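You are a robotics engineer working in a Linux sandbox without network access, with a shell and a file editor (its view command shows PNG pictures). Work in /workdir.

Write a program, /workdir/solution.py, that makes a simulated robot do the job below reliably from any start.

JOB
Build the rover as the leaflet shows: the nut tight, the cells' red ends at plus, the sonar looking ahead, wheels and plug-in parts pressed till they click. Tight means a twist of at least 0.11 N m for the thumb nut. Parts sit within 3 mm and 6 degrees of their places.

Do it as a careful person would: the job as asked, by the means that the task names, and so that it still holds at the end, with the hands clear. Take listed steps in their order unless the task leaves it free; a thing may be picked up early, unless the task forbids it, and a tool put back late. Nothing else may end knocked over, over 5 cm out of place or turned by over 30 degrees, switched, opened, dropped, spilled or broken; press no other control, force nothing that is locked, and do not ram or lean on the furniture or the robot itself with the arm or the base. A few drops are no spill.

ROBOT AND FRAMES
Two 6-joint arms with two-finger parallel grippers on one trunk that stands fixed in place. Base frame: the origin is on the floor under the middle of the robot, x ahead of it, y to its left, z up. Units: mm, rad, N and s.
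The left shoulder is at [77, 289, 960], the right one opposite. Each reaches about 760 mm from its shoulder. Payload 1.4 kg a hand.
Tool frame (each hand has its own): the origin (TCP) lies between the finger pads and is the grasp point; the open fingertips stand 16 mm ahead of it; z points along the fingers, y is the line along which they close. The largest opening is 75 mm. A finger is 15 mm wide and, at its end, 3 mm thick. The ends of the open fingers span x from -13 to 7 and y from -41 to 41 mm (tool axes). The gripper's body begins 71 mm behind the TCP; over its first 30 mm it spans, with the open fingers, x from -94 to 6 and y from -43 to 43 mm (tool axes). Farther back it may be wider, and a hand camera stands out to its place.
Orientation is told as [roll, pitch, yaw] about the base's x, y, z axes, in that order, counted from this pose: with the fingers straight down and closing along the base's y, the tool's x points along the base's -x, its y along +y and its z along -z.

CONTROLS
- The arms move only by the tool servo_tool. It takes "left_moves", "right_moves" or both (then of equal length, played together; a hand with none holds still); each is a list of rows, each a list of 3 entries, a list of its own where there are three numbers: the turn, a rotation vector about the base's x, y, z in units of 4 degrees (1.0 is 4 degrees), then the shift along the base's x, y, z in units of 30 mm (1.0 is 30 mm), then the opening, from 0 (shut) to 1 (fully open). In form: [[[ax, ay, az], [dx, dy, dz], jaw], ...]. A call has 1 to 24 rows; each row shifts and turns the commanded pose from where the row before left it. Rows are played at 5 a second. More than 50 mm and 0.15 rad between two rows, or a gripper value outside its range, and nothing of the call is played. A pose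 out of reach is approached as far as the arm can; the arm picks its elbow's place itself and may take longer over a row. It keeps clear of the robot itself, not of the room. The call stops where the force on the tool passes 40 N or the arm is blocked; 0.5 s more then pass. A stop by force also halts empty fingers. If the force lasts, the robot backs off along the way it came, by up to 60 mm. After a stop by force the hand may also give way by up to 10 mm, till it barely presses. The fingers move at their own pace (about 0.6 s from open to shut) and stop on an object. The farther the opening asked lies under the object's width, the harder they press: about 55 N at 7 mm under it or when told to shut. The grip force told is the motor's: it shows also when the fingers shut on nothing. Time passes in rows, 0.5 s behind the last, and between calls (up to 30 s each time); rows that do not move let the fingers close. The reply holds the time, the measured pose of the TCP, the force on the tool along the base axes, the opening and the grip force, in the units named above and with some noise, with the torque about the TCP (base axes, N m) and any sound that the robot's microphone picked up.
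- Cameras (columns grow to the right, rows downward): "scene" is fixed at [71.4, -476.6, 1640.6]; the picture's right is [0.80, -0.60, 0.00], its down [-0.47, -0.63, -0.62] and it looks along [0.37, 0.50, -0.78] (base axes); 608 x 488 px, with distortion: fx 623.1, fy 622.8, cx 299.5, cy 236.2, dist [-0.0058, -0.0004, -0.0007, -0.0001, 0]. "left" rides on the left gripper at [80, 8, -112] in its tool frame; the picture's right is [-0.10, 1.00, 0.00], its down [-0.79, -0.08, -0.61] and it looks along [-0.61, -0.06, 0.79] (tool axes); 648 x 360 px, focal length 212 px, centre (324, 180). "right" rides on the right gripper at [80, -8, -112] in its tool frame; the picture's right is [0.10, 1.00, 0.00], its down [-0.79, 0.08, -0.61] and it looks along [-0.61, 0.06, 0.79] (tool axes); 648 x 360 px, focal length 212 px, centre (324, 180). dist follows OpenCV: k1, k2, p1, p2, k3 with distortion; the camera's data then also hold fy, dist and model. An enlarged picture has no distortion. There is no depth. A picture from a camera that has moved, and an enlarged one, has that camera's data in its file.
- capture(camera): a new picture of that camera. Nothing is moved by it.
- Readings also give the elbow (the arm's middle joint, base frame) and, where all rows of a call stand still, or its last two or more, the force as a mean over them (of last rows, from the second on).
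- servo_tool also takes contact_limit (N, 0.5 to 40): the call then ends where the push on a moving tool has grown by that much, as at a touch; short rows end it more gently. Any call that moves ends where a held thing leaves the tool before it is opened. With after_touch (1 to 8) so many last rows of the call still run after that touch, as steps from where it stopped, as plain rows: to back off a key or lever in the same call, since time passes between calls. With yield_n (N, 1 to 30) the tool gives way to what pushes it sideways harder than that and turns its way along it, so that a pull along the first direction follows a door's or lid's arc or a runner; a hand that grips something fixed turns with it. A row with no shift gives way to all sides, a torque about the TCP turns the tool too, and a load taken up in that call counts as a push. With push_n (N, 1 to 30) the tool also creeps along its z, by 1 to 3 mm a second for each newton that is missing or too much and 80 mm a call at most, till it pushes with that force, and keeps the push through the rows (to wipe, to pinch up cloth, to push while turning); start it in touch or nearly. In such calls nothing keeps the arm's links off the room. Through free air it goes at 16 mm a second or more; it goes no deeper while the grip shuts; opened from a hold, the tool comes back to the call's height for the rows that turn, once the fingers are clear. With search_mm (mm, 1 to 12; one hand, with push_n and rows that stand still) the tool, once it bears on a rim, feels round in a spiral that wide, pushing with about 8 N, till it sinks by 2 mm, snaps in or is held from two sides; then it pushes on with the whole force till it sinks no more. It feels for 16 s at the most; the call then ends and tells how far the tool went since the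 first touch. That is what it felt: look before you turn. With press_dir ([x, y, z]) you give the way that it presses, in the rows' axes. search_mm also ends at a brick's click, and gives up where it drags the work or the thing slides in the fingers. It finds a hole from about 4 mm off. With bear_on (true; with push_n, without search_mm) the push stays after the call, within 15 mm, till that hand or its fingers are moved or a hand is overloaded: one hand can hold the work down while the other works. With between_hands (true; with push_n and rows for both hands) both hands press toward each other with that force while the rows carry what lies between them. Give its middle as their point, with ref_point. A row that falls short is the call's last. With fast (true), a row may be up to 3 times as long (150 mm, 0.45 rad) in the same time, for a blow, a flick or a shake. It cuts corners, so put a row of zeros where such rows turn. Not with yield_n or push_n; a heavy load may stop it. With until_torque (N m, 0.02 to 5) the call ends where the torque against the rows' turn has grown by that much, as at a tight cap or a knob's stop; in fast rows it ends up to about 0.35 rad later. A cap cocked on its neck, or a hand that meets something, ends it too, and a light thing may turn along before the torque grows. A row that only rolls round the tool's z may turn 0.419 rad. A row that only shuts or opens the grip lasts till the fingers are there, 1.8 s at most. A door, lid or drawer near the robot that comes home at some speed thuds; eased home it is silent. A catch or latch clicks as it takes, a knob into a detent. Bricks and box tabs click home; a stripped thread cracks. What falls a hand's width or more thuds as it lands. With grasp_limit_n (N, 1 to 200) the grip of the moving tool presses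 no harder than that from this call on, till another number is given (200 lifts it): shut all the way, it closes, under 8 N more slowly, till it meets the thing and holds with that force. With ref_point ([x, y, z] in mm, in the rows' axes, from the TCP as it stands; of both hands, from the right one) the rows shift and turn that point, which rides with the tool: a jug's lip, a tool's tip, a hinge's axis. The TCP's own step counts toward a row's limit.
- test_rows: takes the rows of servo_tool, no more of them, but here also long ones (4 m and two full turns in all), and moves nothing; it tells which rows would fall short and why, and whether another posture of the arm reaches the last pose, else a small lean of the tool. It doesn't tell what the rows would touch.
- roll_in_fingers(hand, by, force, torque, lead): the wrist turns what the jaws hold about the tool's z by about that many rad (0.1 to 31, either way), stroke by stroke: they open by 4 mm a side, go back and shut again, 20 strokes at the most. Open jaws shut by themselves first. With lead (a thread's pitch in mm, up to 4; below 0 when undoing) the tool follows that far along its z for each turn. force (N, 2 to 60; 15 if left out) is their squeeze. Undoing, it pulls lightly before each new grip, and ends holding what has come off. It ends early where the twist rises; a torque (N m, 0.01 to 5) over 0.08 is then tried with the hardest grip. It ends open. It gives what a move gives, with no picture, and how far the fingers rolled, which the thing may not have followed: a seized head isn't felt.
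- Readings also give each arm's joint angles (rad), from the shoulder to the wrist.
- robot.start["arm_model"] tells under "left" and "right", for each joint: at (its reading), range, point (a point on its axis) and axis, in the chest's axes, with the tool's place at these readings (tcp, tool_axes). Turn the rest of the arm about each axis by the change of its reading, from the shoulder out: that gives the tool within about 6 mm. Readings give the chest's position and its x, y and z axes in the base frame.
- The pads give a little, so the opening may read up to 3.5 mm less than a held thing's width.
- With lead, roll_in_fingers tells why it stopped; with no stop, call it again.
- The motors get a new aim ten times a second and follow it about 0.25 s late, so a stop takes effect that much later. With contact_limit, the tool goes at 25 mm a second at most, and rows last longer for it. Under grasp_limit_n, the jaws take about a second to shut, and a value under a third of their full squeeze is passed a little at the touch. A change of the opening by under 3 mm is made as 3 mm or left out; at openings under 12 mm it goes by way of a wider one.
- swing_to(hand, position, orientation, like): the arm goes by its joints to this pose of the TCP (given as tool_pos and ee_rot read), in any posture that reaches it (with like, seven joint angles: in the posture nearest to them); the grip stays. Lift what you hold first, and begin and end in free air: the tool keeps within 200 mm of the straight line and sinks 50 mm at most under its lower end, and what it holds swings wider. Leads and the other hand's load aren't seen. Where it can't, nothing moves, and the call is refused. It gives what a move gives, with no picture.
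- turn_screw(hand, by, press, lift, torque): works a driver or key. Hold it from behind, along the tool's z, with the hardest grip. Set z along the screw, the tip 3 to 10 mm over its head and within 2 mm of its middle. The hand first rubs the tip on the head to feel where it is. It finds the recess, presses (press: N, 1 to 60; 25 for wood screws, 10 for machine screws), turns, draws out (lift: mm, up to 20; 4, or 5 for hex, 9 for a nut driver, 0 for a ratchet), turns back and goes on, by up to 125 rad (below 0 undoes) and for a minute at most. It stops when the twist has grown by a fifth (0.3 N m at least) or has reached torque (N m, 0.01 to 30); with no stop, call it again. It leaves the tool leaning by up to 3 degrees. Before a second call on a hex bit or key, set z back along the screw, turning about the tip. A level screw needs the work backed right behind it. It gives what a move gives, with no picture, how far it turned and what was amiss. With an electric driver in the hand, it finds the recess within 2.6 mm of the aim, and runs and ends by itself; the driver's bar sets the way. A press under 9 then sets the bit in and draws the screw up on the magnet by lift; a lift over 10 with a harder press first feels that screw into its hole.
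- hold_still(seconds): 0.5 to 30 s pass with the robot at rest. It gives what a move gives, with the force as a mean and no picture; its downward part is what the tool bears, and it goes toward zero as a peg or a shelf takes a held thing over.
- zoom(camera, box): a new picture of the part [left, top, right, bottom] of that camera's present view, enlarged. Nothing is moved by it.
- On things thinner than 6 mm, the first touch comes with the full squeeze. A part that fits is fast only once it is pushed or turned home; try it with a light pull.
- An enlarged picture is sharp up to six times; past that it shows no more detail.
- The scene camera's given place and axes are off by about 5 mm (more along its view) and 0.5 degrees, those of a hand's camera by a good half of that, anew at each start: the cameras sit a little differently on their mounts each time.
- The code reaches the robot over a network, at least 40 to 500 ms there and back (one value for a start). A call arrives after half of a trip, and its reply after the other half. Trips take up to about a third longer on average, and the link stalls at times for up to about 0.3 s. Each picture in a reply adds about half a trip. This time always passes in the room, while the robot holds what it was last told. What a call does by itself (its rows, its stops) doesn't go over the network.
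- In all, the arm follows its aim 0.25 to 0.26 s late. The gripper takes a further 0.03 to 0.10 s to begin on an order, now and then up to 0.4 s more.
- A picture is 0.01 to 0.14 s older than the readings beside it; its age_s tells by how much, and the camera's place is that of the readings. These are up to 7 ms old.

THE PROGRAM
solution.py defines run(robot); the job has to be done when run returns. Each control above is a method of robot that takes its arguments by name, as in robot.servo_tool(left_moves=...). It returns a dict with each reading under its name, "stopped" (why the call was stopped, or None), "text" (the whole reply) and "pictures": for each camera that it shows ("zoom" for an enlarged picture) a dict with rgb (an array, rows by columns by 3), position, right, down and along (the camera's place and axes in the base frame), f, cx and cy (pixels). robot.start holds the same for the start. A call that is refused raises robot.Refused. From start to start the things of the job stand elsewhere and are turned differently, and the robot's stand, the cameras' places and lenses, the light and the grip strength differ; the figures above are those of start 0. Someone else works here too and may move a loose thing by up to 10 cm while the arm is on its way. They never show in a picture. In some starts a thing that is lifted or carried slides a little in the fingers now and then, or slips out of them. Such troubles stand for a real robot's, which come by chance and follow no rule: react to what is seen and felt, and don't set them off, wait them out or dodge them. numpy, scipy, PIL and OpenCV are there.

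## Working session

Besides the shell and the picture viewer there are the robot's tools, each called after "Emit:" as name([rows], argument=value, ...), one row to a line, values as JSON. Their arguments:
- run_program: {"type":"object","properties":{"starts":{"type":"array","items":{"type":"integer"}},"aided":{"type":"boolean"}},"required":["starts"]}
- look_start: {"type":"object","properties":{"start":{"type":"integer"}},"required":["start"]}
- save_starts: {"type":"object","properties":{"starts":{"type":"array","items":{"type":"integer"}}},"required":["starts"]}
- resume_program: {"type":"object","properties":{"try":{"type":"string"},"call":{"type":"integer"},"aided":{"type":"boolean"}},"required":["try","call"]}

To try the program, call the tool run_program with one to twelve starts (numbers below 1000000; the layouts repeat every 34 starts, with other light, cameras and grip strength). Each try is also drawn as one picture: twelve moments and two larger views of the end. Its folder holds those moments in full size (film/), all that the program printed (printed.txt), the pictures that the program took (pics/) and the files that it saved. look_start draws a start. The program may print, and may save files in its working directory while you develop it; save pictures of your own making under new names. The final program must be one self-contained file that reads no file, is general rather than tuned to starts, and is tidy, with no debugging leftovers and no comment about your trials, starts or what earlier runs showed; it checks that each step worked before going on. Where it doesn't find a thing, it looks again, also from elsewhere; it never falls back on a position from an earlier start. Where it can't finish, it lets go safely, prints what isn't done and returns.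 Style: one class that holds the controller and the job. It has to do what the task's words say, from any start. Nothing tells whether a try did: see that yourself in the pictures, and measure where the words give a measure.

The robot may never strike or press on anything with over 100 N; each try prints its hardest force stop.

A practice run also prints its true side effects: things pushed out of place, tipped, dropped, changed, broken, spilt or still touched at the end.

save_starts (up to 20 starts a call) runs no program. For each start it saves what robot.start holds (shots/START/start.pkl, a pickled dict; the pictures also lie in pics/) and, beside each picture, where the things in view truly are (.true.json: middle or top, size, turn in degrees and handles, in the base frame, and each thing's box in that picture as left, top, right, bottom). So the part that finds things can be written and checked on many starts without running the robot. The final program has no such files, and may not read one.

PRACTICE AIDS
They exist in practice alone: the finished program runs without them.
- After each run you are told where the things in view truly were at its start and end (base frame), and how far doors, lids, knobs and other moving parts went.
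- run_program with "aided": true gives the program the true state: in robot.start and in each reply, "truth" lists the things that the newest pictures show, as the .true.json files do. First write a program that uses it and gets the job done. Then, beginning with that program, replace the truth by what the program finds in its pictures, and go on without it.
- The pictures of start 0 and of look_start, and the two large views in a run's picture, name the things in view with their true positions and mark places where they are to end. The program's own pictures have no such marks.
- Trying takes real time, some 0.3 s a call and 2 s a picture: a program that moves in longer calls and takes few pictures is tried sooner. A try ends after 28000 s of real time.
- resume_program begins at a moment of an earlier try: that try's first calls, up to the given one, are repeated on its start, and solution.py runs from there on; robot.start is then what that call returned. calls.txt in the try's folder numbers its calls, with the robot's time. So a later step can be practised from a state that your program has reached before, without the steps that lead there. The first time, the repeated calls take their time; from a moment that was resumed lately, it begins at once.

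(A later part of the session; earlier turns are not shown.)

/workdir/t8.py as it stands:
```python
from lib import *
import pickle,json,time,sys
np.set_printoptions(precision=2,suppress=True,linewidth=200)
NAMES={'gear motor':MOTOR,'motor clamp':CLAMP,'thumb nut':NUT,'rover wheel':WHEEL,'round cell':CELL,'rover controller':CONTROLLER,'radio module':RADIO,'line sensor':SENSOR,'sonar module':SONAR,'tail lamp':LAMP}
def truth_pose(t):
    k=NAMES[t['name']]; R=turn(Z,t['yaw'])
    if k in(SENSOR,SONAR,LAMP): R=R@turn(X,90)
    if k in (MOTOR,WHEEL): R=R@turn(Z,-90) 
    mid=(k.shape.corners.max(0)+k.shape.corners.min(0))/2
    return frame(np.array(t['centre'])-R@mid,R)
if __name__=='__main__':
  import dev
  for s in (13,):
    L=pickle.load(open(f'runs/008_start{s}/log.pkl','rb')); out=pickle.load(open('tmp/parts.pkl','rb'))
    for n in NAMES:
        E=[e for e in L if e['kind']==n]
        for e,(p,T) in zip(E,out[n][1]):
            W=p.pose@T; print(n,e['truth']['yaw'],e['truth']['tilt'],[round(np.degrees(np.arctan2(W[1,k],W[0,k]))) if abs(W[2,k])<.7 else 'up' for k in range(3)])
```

```bash
cd /workdir && cat src/h_plan.py src/h_station.py src/k_job.py
```

```text
    # ------------------------------------------------------------ planning

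    def obstacles(self, *without):
        heights = self.heights(*without)
        return SimpleNamespace(close=grown(heights, 2), near=grown(heights, 6), wide=grown(heights, 14))

    def costs(self, arm, tools, opening, obstacles):
        """How awkward each tool pose is to come down to; endless where it is out of reach or meets something."""
        angles, room = self.feasible(arm, tools)
        above = tools.copy()
        above[:, 2, 3] += 30
        room = np.minimum(room, self.feasible(arm, above)[1] + 0.1)
        good = np.flatnonzero((room > 0.1) & (np.abs(angles[:, 0]) < 1.3) & (tools[:, 0, 3] > 180))
        ends, rest = hand_points(opening)
        good = good[headroom(obstacles.close, tools[good], ends) > 1]
        good = good[headroom(obstacles.near, tools[good], rest) > 4]
        wrists = links(arm, angles[good])[1][:, 3:5] - 60 * Z
        good = good[(wrists[..., 2] > obstacles.wide[cells_of(wrists)]).all(axis=1)]
        tight = ((headroom(obstacles.near, tools[good], ends) < 1) * 0.5
                 + np.clip(1 - headroom(obstacles.wide, tools[good], rest) / 15, 0, 1))
        costs = np.full(len(tools), np.inf)
        costs[good] = tight + 4 * np.maximum(0, 0.4 - room[good]) + 0.1 * np.abs(angles[good, 5])
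        return costs

    def free_spots(self, part, obstacles, count=16):
        """Places on bare table, well apart, where a part can be put down, each with a cost."""
        bare = self.bare & (obstacles.close < self.table() + 1) & ~self.kept_clear
        room = cv2.distanceTransform(bare.astype(np.uint8), cv2.DIST_L2, 3) * CELL_MM
        places = MAP_PLACES[..., :2]
        reach = np.min([np.linalg.norm(places - arm.root[:2], axis=-1) for arm in self.arms], axis=0)
        merit = (np.minimum(room, 70) - 0.5 * np.maximum(0, np.abs(reach - 350) - 70)
                 - 0.1 * np.linalg.norm(places - self.chassis[:2, 3], axis=-1))
        merit[room < np.linalg.norm(part.kind.shape.corners, axis=1).max() + 14] = -np.inf
        spots = []
        while len(spots) < count and np.isfinite(merit.max()):
            best = np.unravel_index(merit.argmax(), MAP_SHAPE)
            spots.append((np.r_[places[best], self.table()], (70 - merit[best]) / 60))
            merit[np.linalg.norm(places - places[best], axis=-1) < 45] = -np.inf
        if not spots:
            raise Setback("there is no room on the table")
        return spots

    def seating_costs(self, arm, kind, poses, hold):
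        """What tells against each seat: a weak push, or for a wheel, its spin and a wrist that cannot raise it by a sideways swing."""
        _, joints, axes = links(arm, solve(arm, poses @ hold.pose)[0])
        levers = np.abs(np.cross(axes, poses[:, None, :3, 3] - joints)[..., 2])
        if kind is WHEEL:
            return np.maximum(0, 40 - levers[:, 4]) / 4 + 10 * (1 - poses[:, 2, 2])
        return np.maximum(0, 1.35 * kind.push - 1 / (levers / LEADS / STIFFNESS).max(axis=1)) / 2

    def best_moves(self, kind, starts, goals, goal_costs, seating, obstacles):
        """For each start pose, the cheapest way to take the part and bring it to one of the goal poses."""
        takes, puts = (np.array([variants(kind, pose) for pose in poses]) for poses in (starts, goals))
        if not seating:
            puts = puts[:, :1]
        goal_costs, puts = np.repeat(goal_costs, puts.shape[1]), puts.reshape(-1, 4, 4)
        totals, moves = np.full(len(starts), np.inf), [None] * len(starts)
        for hold, arm in itertools.product(holds(kind, upward(starts[0]), upward(goals[0]), seating), self.arms):
            tools = takes @ hold.pose
            take = self.costs(arm, tools.reshape(-1, 4, 4), hold.width + 8, obstacles).reshape(takes.shape[:2])
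            if np.isinf(take.min()):
                continue
            put = self.costs(arm, puts @ hold.pose, hold.width + (2 if seating else 8), obstacles) + goal_costs
            if seating:
                put += self.seating_costs(arm, kind, puts, hold)
            tilting = (hold.tilts[0] / 45) ** 2 + (hold.tilts[1] / (14 if seating else 45)) ** 2
            cost = take.min(axis=1) + put.min() + tilting + hold.width / 100
            for k in np.flatnonzero(cost < totals):
                totals[k], moves[k] = cost[k], SimpleNamespace(
                    arm=arm, hold=hold, start=takes[k, take[k].argmin()], goal=puts[put.argmin()], seating=seating,
                    chassis=self.chassis)
        return totals, moves

    def plan(self, part, seats):
        """The first move of the shortest series that brings a part to a seat, putting it down on the way if need be.

        With no seats, it is a move that puts the part out of the way.
        """
        kind, obstacles = part.kind, self.obstacles(part)
        spots = functools.lru_cache(None)(lambda: self.free_spots(part, obstacles))

        def onward(starts, stops):
            if not stops and not seats:
                return np.zeros(len(starts)), None
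            goals, costs = staged(stops) if stops else (self.chassis @ np.array(seats), np.zeros(len(seats)))
            if not len(goals) or (not stops and upward(starts[0])[2] != 1):
                return np.full(len(starts), np.inf), [None] * len(starts)
            return self.best_moves(kind, starts, goals, costs, not stops, obstacles)

        @functools.lru_cache(None)
        def staged(stops):
            poses, costs = resting_poses(kind, np.array(stops[0]), spots())
            ways = len(variants(kind, poses[0, 0]))
            distinct = max(1, poses.shape[1] // ways)
            costs = costs + np.tile(onward(poses[:, :distinct].reshape(-1, 4, 4), stops[1:])[0].reshape(-1, distinct),
                                    poses.shape[1] // distinct)
            return poses[np.isfinite(costs)], costs[np.isfinite(costs)]

        flat, usual = part.floor is not None, [tuple(rest) for rest in kind.rests[:2]]
        best, start = (np.inf, None), laid_flat(kind, part.pose, self.table() + part.floor) if flat else part.pose
        for length in range(0 if seats and flat else 1, 5):
            for stops in itertools.product(*[dict.fromkeys(usual + [tuple(upward(start))]), usual, usual, usual][:length]):
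                ups = np.array([upward(start), *stops])
                if (ups[-1][2] == 1 or not seats) and all(a @ b >= 0 for a, b in zip(ups, ups[1:])):
                    (cost,), (move,) = onward(start[None], stops)
                    if cost + 3 * length < best[0]:
                        best = cost + 3 * length, move
            if best[0] < 3 * length + 6:
                break
        if best[1] is None:
            raise Setback(f"there is no way to take the {kind.name}")
        return best[1]

    # ------------------------------------------------------------ the chassis's place

    def awkwardness(self, poses):
        """How ill each pose of the chassis suits the work: both arms have to press the wheels, and one all the rest."""
        roots = np.array([arm.root[:2] for arm in self.arms])
        marks = np.einsum("nij,pj->npi", poses[:, :2], [(0, PEG, 0, 1), (0, FRONT, 0, 1), (0, AXLE, 0, 1)])
        spans = marks[:, :, None] - roots
        levers, sideways = np.linalg.norm(spans, axis=-1), np.abs(np.einsum("nai,ni->na", spans[:, 2], poses[:, :2, 1]))
        excess = np.c_[levers[:, 0].min(axis=1) - 470, levers[:, 1].min(axis=1) - 420, levers[:, 2].max(axis=1) - 560,
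                       sideways.max(axis=1) - 365, 75 - np.abs(marks[:, 2, 1])]
        return np.maximum(0, excess).sum(axis=1) / 12 + (poses[:, 0, 0] / 0.3) ** 2

    def plan_station(self):
        """The poses through which the chassis is slid to a good place, and the loose parts that are in its way."""
        loose = [part for part in self.parts if part.seat is None]
        outlines = np.array([carry(part.pose, block(part.kind.size)) for part in loose]).reshape(-1, 8, 3)
        late = np.array([part.kind not in (MOTOR, CLAMP, NUT) for part in loose], bool)
        goals = np.array([self.chassis] + [
            frame((x, y, self.chassis[2, 3]), turn(Z, heading + off)) for x in range(350, 460, 10)
            for y in range(-200, 201, 10) for heading in (-90, 90) for off in range(-20, 21, 10)])
        deck, hubs = (np.array(list(itertools.product(np.linspace(-x, x, 13), np.linspace(*y, 25), [0])))
                      for x, y in ((58, (-130, 130)), (92, (AXLE - 30, AXLE + 30))))
        costs, best = self.awkwardness(goals) + (np.arange(len(goals)) > 0), (np.inf, [self.chassis], [])
        for k in np.argsort(costs):
            if costs[k] > best[0]:
                break
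            way = gap(self.chassis, goals[k])
            if not self.bare[cells_of(carry(goals[k], np.vstack([deck, hubs])))].all() or abs(way[5]) > 2:
                continue
            count = int(np.linalg.norm(way[:3]) / 8 + abs(way[5]) * 14) + 1
            path = [nudged(self.chassis, way * share) for share in np.linspace(0, 1, count + 1)[1:]]
            local = np.array([carry(inverse(pose), outlines)[..., :2] for pose in path])
            in_way = overlap(local, (60, 132)).any(axis=0) | overlap(local[-1], (66, 136))
            in_way = in_way * (k > 0) | overlap(local[-1] - (0, AXLE), (125, 36)) & late | overlap(local[-1] - (0, AXLE), (75, 14))
            cost = costs[k] + 0.7 * in_way.sum() + count / 25
            if cost < best[0] and all(self.bare[cells_of(carry(pose, 0.9 * deck))].all() for pose in path):
                best = cost, path, list(itertools.compress(loose, in_way))
        return best[1:]

    def keep_clear(self, path):
        """Reserve the table that the chassis sweeps, and that which the hands need beside the wheels."""
        zone = np.zeros(MAP_SHAPE, np.float32)
        for pose in path:
            stamp(zone, SimpleNamespace(bodies=[block((112, 256, 2))]), pose)
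        stamp(zone, SimpleNamespace(bodies=[block((330, 70, 2), (0, AXLE, 0))]), path[-1])
        self.kept_clear = zone > 0

    def plan_drag(self, path):
        """The arm, and its tool's pose on the chassis, that holds a pair of cell clips through most of the poses."""
        obstacles, options = self.obstacles(), []
        for arm, x, y, tilt, spin in itertools.product(self.arms, (-24, 24), CELL_ROWS, range(-20, 21, 10), (0, 180)):
            hold = frame((x, y, DECK + 3), turn(Y, tilt) @ turn(Z, spin) @ DOWN) @ frame(-TIP)
            rooms = np.minimum.accumulate(self.feasible(arm, np.array(path) @ hold)[1])
            cost = self.costs(arm, shifted(self.chassis @ hold, 10 * Z)[None], 33, obstacles)[0] + (tilt / 20) ** 2
            options.append((cost + 20 * np.mean(rooms < 0.1) + 4 * np.mean(np.maximum(0, 0.4 - rooms)), arm, hold, rooms))
        cost, arm, hold, rooms = min(options, key=lambda option: option[0])
        if not cost < 20:
            raise Setback("the chassis is out of reach")
        return arm, hold, np.array(path)[rooms >= 0.1]

    def drag(self, path):
        arm, hold, path = self.plan_drag(path)
        arm.opening = 35.0
        self.travel(arm, solve(arm, shifted(self.chassis @ hold, 45 * Z))[0], 3)
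        for height in (20, 0):
            self.sight_chassis(arm, carry(self.chassis, hold[:3, 3]), 5, 2)
            self.settle(arm, shifted(self.chassis @ hold, height * Z))
        self.grip(arm, 0)
        if abs(self.width(arm) - 23.5) > 3:
            self.let_go(arm, 35)
            raise Setback("the fingers missed the chassis")
        hold = inverse(self.chassis) @ self.tool(arm)
        self.follow(arm, solve(arm, path @ hold)[0], 3)
        self.relax(arm)
        moved = self.tool(arm) @ inverse(hold)
        self.expect_chassis(moved[:2, 3], np.degrees(np.arctan2(moved[1, 0], moved[0, 0])))
        self.let_go(arm, 35)
        self.sight_chassis(arm, self.chassis[:3, 3], 8, 4)

    def station(self):
        """Slide the chassis to where the arms work well on it, first putting aside the parts that are in the way."""
        path, in_way = self.plan_station()
        self.keep_clear(path)
        self.tell("station", path[-1][:2, 3], np.degrees(np.arctan2(path[-1][1, 0], path[-1][0, 0])), [part.kind.name for part in in_way])
        for part in in_way:
            move = self.plan(part, [])
            self.take(part, move)
            self.put_down(part, move)
        if np.greater(apart(self.chassis, path[-1]), 1).any():
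            self.drag(path)
            if np.greater(apart(self.chassis, path[-1]), (12, 6)).any():
                raise Setback("the chassis is not yet in its place")
        self.keep_clear([self.chassis])
        self.stationed = True

    # ------------------------------------------------------------ the job

    def tell_ends(self, part):
        """Find the top of a line sensor by its label, and that of the sonar by how high its eyes sit."""
        axes, twin = part.pose[:3, :3], frame(axes=turn(Y, 180))
        arm = self.look_from(part.pose[:3, 3], 140, 400, lambda ways: np.minimum(np.abs(ways @ axes[:, 2]), 0.8)
                             - (part.kind is SONAR) * 0.6 * ways @ axes[:, 1])
        pic = self.photo(arm, part.pose[:3, 3], 70)
        if not self.see_part(pic, part, 4, 8):
            part.pose = part.pose @ twin
            if not self.see_part(pic, part, 4, 8):
                self.lose(part, "is not where it was")
        local = inverse(pic.pose) @ part.pose
        if part.kind is SENSOR:
            end, steps = np.sign(inverse(local)[2, 3]), np.linspace(-4, 4, 9)
            face = carry(local, [[(x, y, 13 * end) for x in steps] for y in steps])
            dark, bright = np.percentile(colours_at(pic.rgb, pixels(pic, face)).mean(axis=-1), (15, 90))
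            marks, part.ends_told = (end * (bright - 1.5 * dark - 10), 0), True
        else:
            marks = [fit(pic, SONAR.shape, pose, self.scenery(pic, part), None, spread(0.5, 1), (1.0, 0.7)).metal
                     for pose in (local, local @ twin)]
            part.ends_told = abs(axes[2, 2]) > 0.7
        self.tell("ends", part, pic, marks)
        if marks[1] > marks[0]:
            part.pose = part.pose @ twin

    def mount_part(self, part):
        """Bring a part to a free seat of its kind, by way of as many new grips as it needs."""
        taken = [other.seat[:3, 3] for other in self.parts if other.seat is not None]
        seats = [seat for seat in part.kind.seats if not any(np.allclose(seat[:3, 3], place, atol=1) for place in taken)]
        if part.kind is WHEEL:
            seats = [seat @ frame(axes=turn(X, degrees)) for seat in seats for degrees in (0, -15, 15)]
        for _ in range(7):
            if part.kind in (SENSOR, SONAR) and not part.ends_told:
                self.tell_ends(part)
            move = self.plan(part, seats)
            self.tell("plan", part, move)
            self.take(part, move)
            if move.seating:
                return self.seat(part, move)
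            self.put_down(part, move)
        raise Setback(f"the {part.kind.name} cannot be brought to its seat")

    def search(self):
        """Look for the missing parts from many places, beginning where the last one was lost."""
        middle = self.chassis[:3, 3]
        near = middle if self.lost_at is None else np.r_[self.lost_at[:2], self.table()]
        places = [np.array([x, y, self.table()]) for x in (340, 480, 620) for y in range(-450, 451, 180)]
        for place in [near, middle] * 2 + sorted(places, key=lambda place: np.linalg.norm(place - near)):
            slant = Z + 0.5 * unit(self.random.normal(size=3))
            arm = self.look_from(place, 240, 520, lambda ways: ways @ slant)
            self.scan(arm, self.lost_at is not None)
            if self.missing() and self.lost_at is not None and np.linalg.norm(place - middle) < 130:
                self.gather_strays(arm)
            if not self.missing():
                break
        self.chart()
        if self.missing():
            self.lost_at = near
            raise Setback(f"a {self.missing()[0].name} is nowhere to be seen")

    def recover(self):
        """After a setback: get the hands free and clear, and see where the chassis is."""
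        self.relax(*self.arms)
        for arm in self.arms:
            if arm.load and (arm.load.seat is not None or self.width(arm) < arm.load.width - 4):
                if arm.load.seat is None:
                    self.check_load(arm)
                self.let_go(arm, arm.load.width + 8)
            elif self.tool(arm)[2, 3] < self.table() + 70:
                if not arm.load and self.width(arm) > arm.opening + 5:
                    self.grip(arm, self.width(arm) + 9)
                self.lift(arm, 45)
        for arm in self.arms:
            if arm.load:
                self.set_aside(arm)
        try:
            self.sight_chassis(self.look_down(self.chassis[:3, 3]), self.chassis[:3, 3], 8, 3, 220)
        except Setback:
            self.find_chassis()
            self.stationed = False

    def get_ready(self):
        """Find the chassis, learn how each arm errs, and survey the table."""
        for arm in self.arms:
            self.swing(arm, self.motors(arm))
        self.find_chassis()
        for arm in self.arms:
            self.overlook(arm, 420, self.chassis[1, 3] + np.sign(arm.root[1]) * 200)
            if not (self.learn_mount(arm) and self.calibrate(arm)):
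                raise Setback(f"the {arm.side} camera does not show the chassis well")
        self.survey()
        self.ready = True

    def next_step(self):
        """What is to be done next in the leaflet's order, as words and a call; None once the rover is built."""
        if not self.ready:
            return "find the parts", self.get_ready
        if self.missing():
            return f"find the {self.missing()[0].name}", self.search
        if not self.stationed:
            return "bring the chassis within reach", self.station
        for kind in LEAFLET_ORDER:
            parts = [part for part in self.parts if part.kind is kind]
            proud = [part for part in parts if part.seat is not None and not part.fast]
            loose = [part for part in parts if part.seat is None]
            if proud and kind not in (NUT, WHEEL):
                return f"press the {kind.name} home", functools.partial(self.press_home, proud[0])
            if loose:
                return f"mount the {kind.name}", functools.partial(self.mount_part, min(loose, key=lambda part: part.pose[0, 3]))
            if proud and kind is NUT:
                return "tighten the thumb nut", functools.partial(self.tighten, proud[0])
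            if proud:
                return "press the wheels home", functools.partial(self.squeeze_wheels, parts)
        return None

    def build(self):
        setbacks, shaken = collections.Counter(), False
        while step := self.next_step():
            words, call = step
            self.heard, held_fast = "", [part for part in self.parts if part.fast and part.kind.push]
            if setbacks[words] > 5 or setbacks.total() > 30:
                break
            try:
                if shaken:
                    shaken = False
                    if self.ready:
                        self.recover()
                    continue
                self.tell("step", words)
                call()
            except Setback as setback:
                print(f"Setback ({words}): {setback}.")
                setbacks[words], shaken = setbacks[words] + 1, True
            finally:
                for part in held_fast if "pop" in self.heard else ():
                    part.fast = False
        self.retire()
        print(f"Not done: {step[0]}, and what follows that in the leaflet." if step else "The rover is built.")

    def retire(self):
        """Let go of what is held, and draw both arms back."""
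        for arm in self.arms:
            for action in (self.set_aside,) * bool(arm.load) + (lambda arm: self.route(arm, arm.home, 2),):
                with contextlib.suppress(Setback):
                    action(arm)
```

```bash
cd /workdir && cat src/i_handle.py
```

```text
    # ------------------------------------------------------------ taking and putting

    def see_part(self, pic, part, mm, degrees):
        """Look for a part that lies within so many mm and degrees of where it was last seen, or failing that nearby."""
        flat, others = part.floor is not None, self.scenery(pic, part)
        guess = laid_flat(part.kind, part.pose, self.table() + part.floor) if flat else part.pose

        def sought(mm, degrees):
            return self.match(pic, part.kind.shape, guess, others, (mm, mm, 0.8 if flat else 2),
                              (0.5, 0.5, degrees) if flat else degrees, seek=2.5 * mm,
                              turns=10 * np.arange(-(degrees // 8), degrees // 8 + 1))

        seen = sought(mm, degrees)
        if seen.score < 0.7 and (moved := sought(12, 24)).score > max(seen.score + 0.12, part.kind.likeness):
            seen = moved
        self.tell("part", part, pic, seen, guess)
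        if seen.score > 0.75 * part.kind.likeness:
            part.pose = seen.pose
        return seen.score > 0.75 * part.kind.likeness

    def see_load(self, pic, doubt=0.12):
        """Find how the part sits between the fingers: as it was taken, unless a slide fits better by more than doubt.

        The picture tells little of a shift along the line of sight, so a slide is taken to be mostly downward.
        """
        part, across = pic.arm.load, pic.tool[:3, 1]
        pose = pic.tool @ part.taken

        def sought(way, mm, degrees):
            side = unit(np.cross(across, way))
            return self.match(pic, part.kind.shape, pose, self.scenery(pic, part), mm, (1, degrees, 1),
                              np.c_[side, across, np.cross(side, across)], seek=2 * max(mm))

        seen = sought(pose[:3, 3] - pic.pose[:3, 3], (0.8, 0.4, 0.25), 2)
        if seen.mark + doubt < 0.92 and (slid := sought(Z, (1.3, 0.4, 4), 10)).mark > max(seen.mark + doubt, part.kind.likeness):
            seen, part.taken = slid, inverse(pic.tool) @ slid.pose
            self.tell("slid", round(slid.score, 2), np.round(gap(pose, slid.pose) * (1, 1, 1, 57, 57, 57), 1))
        self.tell("load", part, pic, seen)
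        part.held = inverse(pic.tool) @ seen.pose if seen.score > 0.8 * part.kind.likeness else part.taken

    def eye_load(self, arm, **options):
        self.check_load(arm)
        self.see_load(self.photo(arm, carry(self.tool(arm), arm.load.held[:3, 3]), 50 + arm.load.kind.size.max()), **options)
        arm.load.taken = arm.load.held

    def take(self, part, move):
        arm, hold, kind = move.arm, move.hold, part.kind
        part.pose, arm.opening = frame(part.pose[:3, 3], move.start[:3, :3]), min(FULL_OPENING, hold.width + 12)

        def above(mm):
            return shifted(part.pose @ hold.pose, mm * Z)

        self.travel(arm, solve(arm, above(30))[0], 3)
        if not self.see_part(self.photo(arm, part.pose[:3, 3], 90), part, 4, 8):
            self.lose(part, "is not where it was")
        self.settle(arm, above(kind.depth + 4 + (kind.shape.corners @ upward(part.pose)).max()), 2.5, 6)
        self.settle(arm, above(0))
        if self.see_part(self.photo(arm, part.pose[:3, 3], 70), part, 1.5, 2):
            self.settle(arm, above(0))
        held = inverse(self.tool(arm)) @ part.pose
        across = held[:3, :3] @ hold.pose[:3, 1]
        part.taken = part.held = nudged(held, np.r_[-held[1, 3] * Y, np.cross(across, Y)])
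        self.grip(arm, 0, grasp_limit_n=200)
        self.tell("grip", part, hold.width, self.width(arm), gap(inverse(hold.pose), part.held))
        if not -4.5 < self.width(arm) - hold.width < 1.5:
            self.let_go(arm, hold.width + 12)
            self.lose(part, "was missed by the fingers")
        arm.load, part.width = part, self.width(arm)
        self.lift(arm, 40, 2)
        self.eye_load(arm)

    def let_go(self, arm, opening):
        self.grip(arm, opening)
        arm.load = None
        self.lift(arm, 45)

    def lose(self, part, how):
        self.parts.remove(part)
        self.lost_at = self.pose_of(part)[:3, 3]
        raise Setback(f"the {part.kind.name} {how}")

    def check_load(self, arm):
        if self.width(arm) < arm.load.width - 4:
            part, arm.load = arm.load, None
            part.pose = self.tool(arm) @ part.held
            self.lose(part, "slipped out of the fingers")

    def put_down(self, part, move):
        arm = move.arm
        self.travel(arm, solve(arm, shifted(move.goal @ inverse(part.held), 25 * Z))[0], 3)
        self.eye_load(arm)
        goal = move.goal @ inverse(part.held)
        self.settle(arm, shifted(goal, 4 * Z), 3, 3)
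        self.glide(arm, shifted(goal, -3 * Z), 2)
        self.push(arm, move.goal[:3, 3], [-Z, -2 * Z])
        self.relax(arm)
        part.pose, part.floor = move.goal, 0.0
        self.let_go(arm, part.width + 11)
        if not self.see_part(self.photo(arm, part.pose[:3, 3], 80), part, 3, 8):
            self.lose(part, "is not where it was put")

    def set_aside(self, arm):
        """Put a load down on the table much as it is held."""
        part = arm.load
        obstacles, pose = self.obstacles(part), self.tool(arm) @ part.held
        poses, costs = resting_poses(part.kind, upward(pose), self.free_spots(part, obstacles))
        poses = poses.reshape(-1, 4, 4)
        costs = costs.ravel() + self.costs(arm, poses @ inverse(part.held), part.width + 8, obstacles)
        if np.isinf(costs.min()):
            raise Setback(f"there is no room to put the {part.kind.name} down")
        self.put_down(part, SimpleNamespace(arm=arm, goal=poses[costs.argmin()]))

    def sight_load(self, arm, seat):
        """By how much the load misses a pose in the chassis's frame."""
        self.check_load(arm)
        self.see_load(self.sight_chassis(arm, carry(self.chassis, seat[:3, 3]), span=110))
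        miss = gap(seat, inverse(self.chassis) @ self.tool(arm) @ arm.load.held)
        self.tell("miss", arm.load, miss)
        return miss

    def line_up(self, arm, pose, ways, mm, along, **options):
        """Hold the load at a pose in the chassis's frame, by sight."""
        def measure():
            return np.kron(np.eye(2), self.chassis[:3, :3]) @ self.sight_load(arm, pose)

        return self.trim(arm, measure, arm.load.held[:3, 3], ways, mm, along, **options)

    def approach(self, arm, pose, ways, mm, along):
        self.glide(arm, shifted(self.chassis @ pose @ inverse(arm.load.held), 3 * Z), 6, 1)
        return self.line_up(arm, pose, ways, mm, along)

    def lower_in(self, arm, mouth):
        """Line the load up over the mouth of its seat, let it down by the shoulder alone, and wiggle it in."""
        point = carry(self.chassis, mouth[:3, 3])
        down = self.arc(arm, SHOULDER, point, -Z)
        if self.approach(arm, shifted(mouth, -4 * down @ self.chassis[:3, :3]), [down], 0.6, 2.2):
            self.sweep(arm, SHOULDER, 9, -Z)
            circle = [2 * turn(Z, degrees)[0] - 3 * Z for degrees in range(0, 600, 60)]
            self.push(arm, point, [-1.5 * Z, -3 * Z, *circle, -4 * Z])

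    def slide_on(self, arm, mouth):
        """Stand a wheel on the table, raise it from there to its shaft by the wrist, and sweep it on to that."""
        point, inward, axes = carry(self.chassis, mouth[:3, 3]), way_in(WHEEL, mouth), self.chassis[:3, :3]
        down, across = self.arc(arm, SHOULDER, point, -Z), self.arc(arm, HEADING, point, axes @ inward)
        start = shifted(mouth, 0.7 * inward + 0.2 * Z - 10 * across @ axes)
        self.approach(arm, shifted(start, -4 * down @ axes), [down, across], 1.2, 2.5)
        self.sweep(arm, SHOULDER, self.sight_load(arm, mouth)[2] + 4, -Z)
        # A new grip takes the wheel's pressure off the table.
        self.grip(arm, arm.load.width + 5)
        self.grip(arm, 0)
        self.eye_load(arm, doubt=-0.1)
        self.line_up(arm, start, [across], 0.3, 7, tries=6, wrist_only=True)
        miss = self.sight_load(arm, mouth)[:3]
        for _ in range(3):
            self.sweep(arm, HEADING, 5 - min(0, miss @ inward) / (across @ axes @ inward), across)
            miss = self.sight_load(arm, mouth)[:3]
            if miss @ inward > 1.2:
                return self.glide(arm, shifted(self.tool(arm), 11 * axes @ inward), 2)
            if miss @ inward > -1 and np.linalg.norm(np.cross(miss, inward)) > 1.5:
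                return

    def enter(self, arm, seat):
        """Bring the load into the mouth of its seat. Where it lands beside that, draw back and aim anew.

        Later aims differ mostly along the line of sight, in which the part's place in the fingers is least sure.
        """
        kind, drift, inward = arm.load.kind, np.zeros(3), way_in(arm.load.kind, seat)
        mouth = shifted(seat, -kind.travel * inward)
        self.sight_load(arm, mouth)
        sight = unit((mouth[:3, 3] - (inverse(self.chassis) @ self.tool(arm) @ self.mount(arm))[:3, 3]) * (inward == 0))
        for mm in (0, 0, 0.9, -0.9, 1.6, -1.6, 0.5, -0.5):
            (self.slide_on if kind is WHEEL else self.lower_in)(arm, shifted(mouth, mm * sight + drift))
            miss = self.sight_load(arm, mouth)[:3]
            self.tell("force", self.force(arm), self.chassis[:2, 3])
            if self.clicked() or (miss @ inward > kind.bite and np.linalg.norm(np.cross(miss, inward)) < 2.5):
                return
            drift = (0.5 * drift - 0.3 * np.clip(miss - mm * sight, -2, 2) + self.random.normal(0, 0.25, 3)) * (inward == 0) * (1, 1, 0)
            self.relax(arm)
            self.glide(arm, shifted(self.tool(arm), -8 * self.chassis[:3, :3] @ inward), 4, 0)
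        raise Setback(f"the {kind.name} does not go in")

    def push(self, arm, point, forces):
        """Add forces to the push at a point, one for each row."""
        self.send([(arm, self.command(arm) + self.pushing(arm, self.joints(arm), point, np.array(forces)))], 1)

    def strength(self, arm, angles, point, way):
        """The hardest push at a point before a joint's command runs too far ahead of it, or out of its range."""
        leads = np.outer(np.arange(1, 44), self.pushing(arm, angles, point, way))
        borne = (np.abs(leads) < LEADS).all(axis=1) & (self.feasible(arm, links(arm, angles + leads)[0])[1] > 0.02)
        return np.logical_and.accumulate(borne).sum()

    def bear(self, pushes, start, end):
        """Take the force of each push from start to end."""
        ramp = np.linspace(start, end, int(abs(end - start) / 3) + 2)[1:]
        self.send([(push.arm, push.base + np.outer(ramp, push.per_newton)) for push in pushes], 2)
        self.tell("bear", end, [round(np.linalg.norm(self.force(push.arm))) for push in pushes])

    def bear_till_snap(self, pushes, usual):
        """Push harder step by step till there is a snap, or to twice the usual force if the arms can; gives the force."""
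        force, most = 4, min(2 * usual, *(push.most for push in pushes))
        for harder in (*range(usual // 2, most, 3), most):
            if not self.clicked():
                self.bear(pushes, force, harder)
                force = harder
        return force

    def loaded(self, arm, point, way):
        angles = self.joints(arm)
        return SimpleNamespace(arm=arm, base=self.motors(arm), per_newton=self.pushing(arm, angles, point, way),
                               most=self.strength(arm, angles, point, way))

    def press(self, arm, point, kind):
        """Push a part down at a point, till it clicks if it is one that does."""
        self.push(arm, point, [-2 * Z, -4 * Z])
        if kind.push:
            self.bear_till_snap([self.loaded(arm, point, -Z)], kind.push)

    def relax(self, *arms):
        """Take the push off the hands, leaving them where they are."""
        self.send([(arm, np.linspace(self.command(arm), self.motors(arm), 7)[1:]) for arm in arms], 1)

    def seat(self, part, move):
        """Put the load in its seat, and press it home unless it is one that takes both hands."""
        arm, kind = move.arm, part.kind
        seat = inverse(move.chassis) @ move.goal
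        inward = way_in(kind, seat)
        above = shifted(seat, 14 * Z - (kind.travel + 5) * inward + (kind is WHEEL) * (16 * Z - 4 * inward))
        self.travel(arm, solve(arm, self.chassis @ above @ inverse(part.held))[0], 3)
        self.enter(arm, seat)
        home, part.seat = self.chassis @ seat, min(kind.seats, key=lambda listed: apart(listed, seat)[0])
        if kind not in (NUT, WHEEL):
            self.glide(arm, shifted(home @ inverse(part.held), -2 * Z), 3, 1)
            self.press(arm, home[:3, 3], kind)
        self.relax(arm)
        self.let_go(arm, part.width + 8)
        self.loosen_chassis(1, 0.5)
        part.fast = part.has_clicked = self.clicked() and kind.push > 0
        if not part.fast:
            self.inspect(part, self.sight_chassis(arm, home[:3, 3]))
            part.fast = kind in (MOTOR, CLAMP) and part.proud < 1.5

    def see_seated(self, pic, part):
        """Look for a part in its seat, and note how far it stands proud of that."""
        kind, inward = part.kind, way_in(part.kind, part.seat)
        proud = 0 if part.fast else 4 if kind in (NUT, WHEEL) else 2
        seen = self.match(pic, kind.shape, self.chassis @ shifted(part.seat, -proud * inward), self.scenery(pic, part),
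                          0.7 + (proud + 1) * np.abs(inward), 2.5, self.chassis[:3, :3], seek=3 + proud)
        miss = gap(part.seat, inverse(self.chassis) @ seen.pose)
        self.tell("inspect", part, pic, seen, miss)
        part.proud, seen.shown = -miss[:3] @ inward, seen.score > 0.8 * kind.likeness
        seen.seated = seen.shown and np.linalg.norm(np.cross(miss[:3], inward)) < 3.5 and -2.5 < part.proud < kind.travel - 1.5
        return seen

    def inspect(self, part, pic=None):
        """Make sure that a part is in its seat, looking from up to three sides."""
        for pic in (pic, None, None):
            seen = self.see_seated(pic or self.view_seat(part), part)
            if seen.seated:
                return
        if not seen.shown:
            self.lose(part, "is not in its seat")
        self.unseat(part, seen.pose, "is beside its seat")

    def view_seat(self, part, slant=0.7):
        """A picture of a part's seat from above, slanting to some side."""
        place, best = self.pose_of(part)[:3, 3], Z + slant * unit(self.random.normal(size=3) * (1, 1, 0))
        return self.sight_chassis(self.look_from(place, 170, 350, lambda ways: ways @ best), place, 5, 2)

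    def unseat(self, part, pose, how):
        part.pose, part.floor, part.seat, part.fast, part.has_clicked = pose, None, None, False, False
        raise Setback(f"the {part.kind.name} {how}")

    def tell(self, *args):
        pass
```

```bash
cd /workdir && cat src/j_steps.py devbot.py sol_full.py
```

```text
    # ------------------------------------------------------------ work for two hands

    def bracing(self, arm, points, way, obstacles):
        """Tool poses for shut fingers to push a way at one of the points, with their costs."""
        turns = np.array(list(itertools.product(range(0, 360, 20), (0, 15, 30, 45, 55, 65), range(0, 360, 30))))
        axes = Rotation.from_euler("ZYZ", turns, degrees=True).as_matrix() @ DOWN
        tools = np.array([frame(point, a) for point in points for a in axes]) @ frame(-TIP)
        backed = tools.copy()
        backed[:, :3, 3] -= 12 * way
        costs = self.costs(arm, backed, 0, obstacles) + 3 * (1 - tools[:, :3, 2] @ way)
        best = np.argsort(costs)[:min(400, np.isfinite(costs).sum())]
        return tools[best], costs[best]

    def plan_strokes(self, nut):
        """The arm that turns the nut, its poses on the chassis through a stroke, and the other arm's pose."""
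        obstacles, best = self.obstacles(nut), (np.inf, None)
        ring = np.array([nut.seat @ frame((0, 0, -2), turn(Z, -a) @ DOWN) @ frame(-TIP) for a in range(0, 720, 10)])
        for arm in self.arms:
            other, costs = self.partner(arm), self.costs(arm, self.chassis @ ring, 36, obstacles)
            braces, brace_costs = self.bracing(other, carry(self.chassis, [(-20, MIDDLE, DECK), (0, FRONT, DECK + 6)]), -Z, obstacles)
            angles = solve(arm, self.chassis @ ring)[0]
            rooms = np.array([clearance(other, solve(other, braces)[0], arm, at[None]) for at in angles[:36]] * 2)
            for first, count in itertools.product(range(36), (7, 10, 13, 16)):
                stroke = np.s_[first:first + count]
                room = rooms[stroke].min(axis=0)
                total = costs[stroke].max() + brace_costs + np.where(room > 25, np.maximum(0, 70 - room) / 15, np.inf) + 24 / count
                if len(total) and total.min() < best[0]:
                    best = total.min(), (arm, ring[stroke], braces[total.argmin()])
                    self.facts = arm.side, count, round(total.min(), 1), round(room[total.argmin()])
        if best[1] is None:
            raise Setback("there is no room to turn the nut")
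        return best[1]

    def hold_down(self, arm, goal):
        """Press the chassis on the table with shut fingers."""
        arm.opening, point = 0.0, carry(goal, TIP)
        self.travel(arm, solve(arm, shifted(goal, 35 * Z))[0], 2)
        self.settle(arm, shifted(goal, 10 * Z), 3, 5)
        self.glide(arm, shifted(goal, -8 * Z), 4, 1)
        self.push(arm, point, np.linspace(0, -min(15, 0.67 * self.strength(arm, self.joints(arm), point, -Z)) * Z, 7))

    def twist(self, arm):
        """The torque with which a hand turns clockwise, the friction of its wrist included."""
        return self.reading[arm.side + "_moment"][2]

    def nut_is_down(self, arm, nut):
        """Whether the nut may have reached its seat."""
        seen = self.see_seated(self.sight_chassis(arm, self.pose_of(nut)[:3, 3], 5, 2, 110), nut)
        return not seen.seated or nut.proud < 0.3

    def stroke(self, arm, poses, firm):
        """Take the nut at the first of the poses and turn it through the others; gives the highest twist.

        A light grip slips before the thread can come to harm. A firm one goes in small steps, and ends once the nut is tight.
        """
        if np.greater(apart(self.tool(arm), self.chassis @ poses[0]), (9, 15)).any():
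            self.lift(arm, 25)
            self.route(arm, solve(arm, shifted(self.chassis @ poses[0], 25 * Z))[0], 2)
        self.settle(arm, self.chassis @ poses[0], 1.5, 1.5)
        self.grip(arm, 0, grasp_limit_n=200 if firm else 10)
        shift = gap(self.chassis @ poses[0], self.tool(arm))[:3] * (1, 1, 0) - 2 * Z
        path, twist = solve(arm, np.array([shifted(self.chassis @ pose, shift) for pose in poses]))[0], 0
        for done in range(1, len(path)) if firm else [len(path) - 1]:
            self.follow(arm, path[done if firm else 1:done + 1], 1)
            twist = max(twist, self.twist(arm))
            if twist > TIGHT:
                break
        self.tell("twist", firm, done, round(twist, 2), self.width(arm), self.heard)
        self.grip(arm, 38)
        self.swing(arm, self.motors(arm))
        self.follow(arm, solve(arm, np.array([shifted(self.chassis @ pose, 2 * Z) for pose in poses[:done][::-1]]))[0], 2)
        return twist

    def tighten(self, nut):
        """Run the nut down and tighten it with one hand, while the other keeps the chassis from turning along."""
        arm, poses, brace = self.plan_strokes(nut)
        other, twist, stiff = self.partner(arm), 0, 0
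        self.hold_down(other, brace)
        arm.opening = 38.0
        self.route(arm, solve(arm, shifted(self.chassis @ poses[0], 25 * Z))[0], 2)
        for _ in range(360 // len(poses)):
            firm = self.nut_is_down(arm, nut) or twist > 0.1
            twist = self.stroke(arm, poses, firm)
            stiff += firm and twist > 0.17
            if tight := stiff > 2 or (firm and twist > TIGHT):
                break
        self.lift(arm, 45)
        self.relax(other)
        self.lift(other, 45)
        self.inspect(nut, self.sight_chassis(arm, self.pose_of(nut)[:3, 3], 5, 2, 110))
        nut.fast = tight and nut.proud < 1
        if not nut.fast:
            raise Setback("the nut is not tight")

    def together(self, paths):
        """Follow a path of true joint angles with each arm at the same time."""
        commands = [np.array(self.commands(arm, path)) for arm, path in zip(self.arms, paths)]
        rows = np.arange(max(map(len, commands)))
        self.send([(arm, angles[np.minimum(rows, len(angles) - 1)]) for arm, angles in zip(self.arms, commands)], 2)

    def plan_squeeze(self, wheels):
        """For each arm, the wheel on its side and the tool's pose in that wheel's frame from which it pushes hardest."""
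        obstacles, grips = self.obstacles(*wheels), []
        poses = np.array([frame(-5 * lean[:, 2], lean @ turn(Y, tilt) @ turn(Z, spin) @ DOWN) @ frame(-TIP)
                          for lean in (turn(X, a) for a in range(-30, 31, 10)) for tilt in range(30, 60, 5) for spin in (0, 180)])
        for arm, wheel in zip(self.arms, sorted(wheels, key=lambda wheel: -self.pose_of(wheel)[1, 3])):
            pose = self.pose_of(wheel) @ frame(wheel.proud * X)
            costs = np.maximum(*(self.costs(arm, pose @ frame(mm * X) @ poses, 54, obstacles) for mm in (0, 22)))
            if np.isinf(costs.min()):
                raise Setback("there is no room to press the wheels")
            for k in np.flatnonzero(np.isfinite(costs)):
                costs[k] -= min(40, self.strength(arm, solve(arm, pose @ poses[k])[0], pose[:3, 3], -pose[:3, 0])) / 4
            grips.append((arm, wheel, poses[costs.argmin()]))
        return grips

    def see_wheels(self, wheels):
        self.loosen_chassis(3, 2)
        for wheel in wheels:
            wheel.fast = False
            self.inspect(wheel, self.view_seat(wheel, 0))

    def squeeze_wheels(self, wheels):
        """Take a wheel in each hand and press both home at once, each hand holding against the other."""
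        self.see_wheels(wheels)
        grips = self.plan_squeeze(wheels)

        def beside(wheel, hold, mm, up=0):
            return shifted(self.pose_of(wheel) @ frame((wheel.proud + mm) * X) @ hold, up * Z)

        def part_hands(mm, up):
            self.together([self.straight(arm, shifted(self.tool(arm), mm * self.pose_of(wheel)[:3, 0] + up * Z), 6)
                           for arm, wheel, _ in grips])

        for arm, wheel, hold in grips:
            arm.opening = 58.0
            self.route(arm, solve(arm, beside(wheel, hold, 26, 40))[0], 3)
            self.settle(arm, beside(wheel, hold, 22), 2, 2)
            self.see_chassis(self.photo(arm, self.pose_of(wheel)[:3, 3], 170), 4, 1)
            self.glide(arm, beside(wheel, hold, 0, 1), 5)
            self.settle(arm, beside(wheel, hold, 0), 1.5, 2)
        for arm in self.arms:
            arm.opening = 0.0
        self.send([(arm, []) for arm in self.arms], 6, grasp_limit_n=200)
        self.tell("gripped", [self.width(arm) for arm in self.arms])
        if all(abs(self.width(arm) - 42) < 2.5 for arm in self.arms):
            pushes = [self.loaded(arm, self.pose_of(wheel)[:3, 3], -self.pose_of(wheel)[:3, 0]) for arm, wheel, _ in grips]
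            force = self.bear_till_snap(pushes, WHEEL.push)
            self.bear(pushes, force, min(force + 5, *(push.most for push in pushes)))
            for wheel in wheels:
                wheel.has_clicked |= self.clicked()
            for _ in range(2):
                self.relax(*self.arms)
            # A light pull draws out a wheel that has not clicked.
            part_hands(2, 0)
        for arm in self.arms:
            arm.opening = 58.0
        self.send([(arm, []) for arm in self.arms], 4)
        part_hands(25, 10)
        for arm in self.arms:
            self.lift(arm, 50)
        self.see_wheels(wheels)
        for wheel in wheels:
            wheel.fast = wheel.has_clicked and sum(wheel.proud for wheel in wheels) < 1.2
        if not all(wheel.fast for wheel in wheels):
            raise Setback("a wheel is not pressed home")

    def press_home(self, part):
        """Press a part that stands proud of its seat with the fingertips."""
        self.inspect(part)
        top = self.pose_of(part)[:3, 3] + part.kind.size[2] / 2 * Z
        options = [(arm, *self.bracing(arm, [top], -Z, self.obstacles())) for arm in self.arms]
        options = [(costs[0] + np.linalg.norm(top - arm.root) / 100, arm, tools[0]) for arm, tools, costs in options if len(tools)]
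        if not options:
            raise Setback(f"there is no room to press the {part.kind.name}")
        _, arm, tool = min(options, key=lambda option: option[0])
        tool, arm.opening = inverse(self.chassis) @ tool, 5.0
        self.travel(arm, solve(arm, shifted(self.chassis @ tool, 30 * Z))[0], 3)
        self.sight_chassis(arm, top)
        self.settle(arm, shifted(self.chassis @ tool, (4 + max(0, part.proud)) * Z), 1, 2)
        self.sweep(arm, SHOULDER, 9, -Z)
        self.press(arm, top, part.kind)
        self.relax(arm)
        self.lift(arm, 45)
        if not self.clicked():
            self.inspect(part, self.sight_chassis(arm, top))
            if part.proud > 1.5 or (part.kind.push and not part.has_clicked):
                self.unseat(part, shifted(self.pose_of(part), 2 * Z), "does not go home")
        part.fast = part.has_clicked = True
from lib import *
import pickle,time
np.set_printoptions(precision=2,suppress=True,linewidth=200)
def slim(pic):
    d=dict(vars(pic)); d['rgb']=pic.rgb.astype(np.uint8); d['arm']=pic.arm.side; d.pop('slopes',0); d['fingers']=None; return d
import re,traceback,cv2
from t8 import NAMES,truth_pose
def short(text):
    return ' '.join(l for l in text.split('\n') if not re.match(r'\s*(clock|left_|right_|chest|left joints|right joints|:)',l))[:200]
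class Dev(RoverBuilder):
    verbose=True; save=True; n=0; quiet=('load',)
    def tell(self,what,*a):
        import io
        out=io.StringIO()
        with contextlib.redirect_stdout(out): self.tell2(what,*a)
        with open('log.txt','a') as f: f.write(out.getvalue())
    def halted(self,arms):
        self.tell('halted',self.reading['stopped'],[self.force(a) for a in arms]); super().halted(arms)
    def recover(self):
        self.tell('recover'); super().recover()
    def note(self,reply):
        super().note(reply)
        if reply.get('heard'): self.tell('heard',reply['heard'])
        if (t:=short(reply.get('text',''))).strip() and 'pictures' in reply and 'zoom' not in reply['pictures']:
            with open('texts.txt','a') as f: f.write('%.1f %s\n'%(reply['clock'],t))
        with open('trace.pkl','ab') as f:
            pickle.dump((reply['clock'],self.chassis.astype('f'),{a.side:(self.tool(a).astype('f'),(self.command(a)-self.motors(a)).astype('f'),self.force(a),reply[a.side+'_moment'],self.width(a),self.motors(a).astype('f')) for a in self.arms}),f)
    def bear(self,pushes,start,end):
        super().bear(pushes,start,end)
        a=pushes[0].arm
        if end>20: self.photo(a,self.tool(a)[:3,3],110)
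    def chart(self):
        super().chart(); show_map(self)
    def tell2(self,what,*a):
        c='%6.1f %s'%(self.reading['clock'],what); F=lambda g:np.r_[g[:3],np.degrees(g[3:])].round(1)
        if what in('part','load'):
            part,pic,seen=a[:3]; ref=a[3] if what=='part' else pic.tool@part.taken
            g=gap(ref,seen.pose)
            if what=='load': g=np.kron(np.eye(2),pic.tool[:3,:3].T)@g
            print(c,part.kind.name,'%.2f'%seen.score,seen.count,F(g),'sw %.2f'%seen.swell)
            if self.save and (what=='part' or seen.score<0.55):
                import dev; self.n+=1; cv2.imwrite('v%04d_%s.jpg'%(self.reading['clock'],what),dev.draw(pic,[(part.kind.shape,seen.local)]+self.scenery(pic,part),1))
        elif what=='clue':
            kind,pic,seen=a; import dev; self.n+=1; cv2.imwrite('v%04d_%s_%.2f.jpg'%(self.reading['clock'],kind.name.replace(' ','_'),seen.score),dev.draw(pic,[(kind.shape,seen.local)],1))
            print(c,kind.name,'%.2f'%seen.score,seen.pose[:3,3].round(),seen.pose[2,:3])
        elif what=='step': checkpoint(self,'%.0f %s'%(self.reading['clock'],a[0]))
        elif what=='plan': m=a[1]; print(c,a[0].kind.name,m.arm.side,'SEAT' if m.seating else m.goal[:2,3].round(),np.round(m.hold.tilts),m.hold.width)
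        elif what=='ends':
            print(c,np.round(a[2],1)); self.n+=1; cv2.imwrite('v%03d_ends.png'%self.n,a[1].rgb[...,::-1].astype(np.uint8)); pickle.dump((a[0].pose,slim(a[1])),open('v%03d_ends.pkl'%self.n,'wb'))
        elif what=='inspect':
            part,pic,seen,miss=a; r=fit(pic,part.kind.shape,seen.local,self.scenery(pic,part),None,spread(8,2),(.7,.5,.4))
            print(c,part.kind.name,'%.2f'%seen.score,seen.count,F(miss),'loose',F(gap(part.seat,inverse(self.chassis)@pic.pose@r.pose))[:3],'sw %.2f d %.0f'%(r.swell,np.linalg.norm(r.pose[:3,3])))
            import dev; self.n+=1; cv2.imwrite('v%04d_%s.jpg'%(self.reading['clock'],what),dev.draw(pic,[(part.kind.shape,seen.local)]+self.scenery(pic,part),1))
        elif what=='trim': print(c,int(a[0]),(1e3*a[1]).round().astype(int),(1e3*a[2]).round().astype(int))
        elif what=='grip': print(c,a[1],a[2],F(a[3]))
        elif what=='miss': print(c,F(a[1]))
        elif what=='press': print(c,a[0],a[2],short(a[3]))
        else: print(c,*a)
def all_truth(s):
    import json,glob
    T={}
    for f in glob.glob('/workdir/shots/%d/pics/*.true.json'%(s%34)):
        d=json.load(open(f)); d=d if isinstance(d,list) else d.get('things',d)
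        for t in d: T[t['name'],tuple(np.round(t['centre']))]=t
    return list(T.values())
def from_truth(b,truth):
    ch=[t for t in truth if t['name']=='rover chassis'][0]
    b.learnt[60:]=*ch['centre'][:2],740,np.radians(ch['yaw']); b.chassis=b.resting_chassis()
    b.parts=[Part(NAMES[t['name']],truth_pose(t),6.*(NAMES[t['name']] in (WHEEL,CELL))) for t in truth if t['name'] in NAMES]
    for p in b.parts: p.pose=tidied(p.kind,p.pose)
    b.ground[:]=0; b.bare[:]=False
    xs=np.array([p.pose[:2,3] for p in b.parts]); lo,hi=cells_of(xs.min(0)-15),cells_of(xs.max(0)+15); b.bare[lo[0]:hi[0],lo[1]:hi[1]]=True
    g=np.full(MAP_SHAPE,-999,np.float32)
    for t in truth:
        T=frame((*t['centre'][:2],0),turn(Z,t.get('yaw',0)))
        if t['name']=='wheel rest': stamp(g,shape([(block((150,130,12)),'wood')]),T)
    lf=[t for t in truth if t['name']=='leaflet']
    T=frame((*lf[0]['centre'][:2],0),turn(Z,lf[0]['yaw'])) if lf else frame((ch['centre'][0]+230,ch['centre'][1],0),turn(Z,-90))
    for k in range(12): stamp(g,shape([(block((390,10,2*min(275,30*k+30)),(0,-45+9*k,0)),'wood')]),T)
    b.ground=np.maximum(b.ground,g)
def guarded(f):
    def run(robot):
        try: f(robot)
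        except Exception: print(''.join(traceback.format_exc().split('\n  File')[-3:])[-900:])
    return run
import glob,os
class Counting:
    def __init__(s,robot,n=0): s.r=robot; s.n=n; s.start=robot.start; s.Refused=robot.Refused
    def __getattr__(s,k):
        f=getattr(s.r,k)
        def g(**kw): s.n+=1; return f(**kw)
        return g
FIXED={k.name:k for k in LEAFLET_ORDER}; FIXED['chassis']=CHASSIS
def checkpoint(b,label=''):
    class P(pickle.Pickler):
        def persistent_id(s,o): return next((n for n,k in FIXED.items() if k is o),None)
    d={k:v for k,v in vars(b).items() if k not in('robot','reading')}
    with open('ck_%d_%.1f.pkl'%(b.robot.n,b.reading['clock']),'wb') as f: P(f).dump(d)
    print('CK',b.robot.n,label)
def builder(robot,cls,runs=None):
    """a fresh builder, or one restored from the checkpoint that matches a resumed moment"""
    if robot.start['clock']<1: return cls(Counting(robot)),True
    class U(pickle.Unpickler):
        def persistent_load(s,n): return FIXED[n]
    fs=sorted(glob.glob('/workdir/runs/%s/ck_*.pkl'%(runs or '*_'+os.getcwd().split('_')[-1])))
    f=min(fs[::-1],key=lambda f:abs(float(f.split('_')[-1][:-4])-robot.start['clock']))
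    b=cls.__new__(cls); vars(b).update(U(open(f,'rb')).load()); b.robot=Counting(robot,int(f.split('_')[-2])); patch(b); b.reading=dict(robot.start); print('from',f,robot.start['clock']); return b,False
def start_no(): return int(re.search(r'start(\d+)',os.getcwd()).group(1))
def aided_setup(b):
    from_truth(b,all_truth(start_no()))
    for arm in b.arms: b.swing(arm,b.motors(arm))
    for arm in b.arms:
        b.travel(arm,solve(arm,frame((300,np.sign(arm.root[1])*170,1030),turn(Y,-10)@DOWN))[0],3)
        assert b.learn_mount(arm) and b.calibrate(arm)
    checkpoint(b,'calibrated')
def fit_part(b,p):
    for _ in range(4):
        seats=[s for s in p.kind.seats if not any(q.seat is not None and q.kind is p.kind and apart(q.seat,s)[0]<5 for q in b.parts)]
        m=b.plan(p,seats); print('PLAN',p.kind.name,m and (m.arm.side,m.seating,np.round(m.hold.tilts),m.hold.width))
        b.take(p,m)
        if m.seating: r=b.seat(p,m); checkpoint(b,p.kind.name); return r
        b.put_down(p,m)

def show_map(b,name='map.png'):
    h=b.heights()-b.table(); im=cv2.applyColorMap((np.sqrt(np.clip(h,0,300)/300)*255).astype(np.uint8),cv2.COLORMAP_JET); im[b.bare&(h<1)]=(120,170,120); cv2.imwrite(name,im[::-1,::-1])
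def setup(b):
    for arm in b.arms: b.swing(arm,b.motors(arm))
    b.find_chassis()
    for arm in b.arms:
        b.overlook(arm,420,b.chassis[1,3]+np.sign(arm.root[1])*200)
        assert b.learn_mount(arm) and b.calibrate(arm)
    b.survey(); show_map(b); T=all_truth(start_no())
    err=[min(np.linalg.norm(truth_pose(t)[:2,3]-p.pose[:2,3]) for t in T if NAMES.get(t['name']) is p.kind) for p in b.parts]
    print('missing',[k.name for k in b.missing()],'worst %.0f'%max(err),'|',', '.join(b.cl))
    checkpoint(b,'surveyed')
def load_ck(f,cls=None):
    class U(pickle.Unpickler):
        def persistent_load(s,n): return FIXED[n]
    cls=cls or Dev; b=cls.__new__(cls); vars(b).update(U(open(glob.glob(f)[0],'rb')).load()); return b

def patch(b):
    for p in b.parts:
        if p.seat is not None: p.seat=min(p.kind.seats,key=lambda s:apart(s,p.seat)[0])
import sys; sys.path.insert(0,'/workdir')
from devbot import *
@guarded
def run(robot):
    b,fresh=builder(robot,Dev); b.heard=''
    b.build()
```

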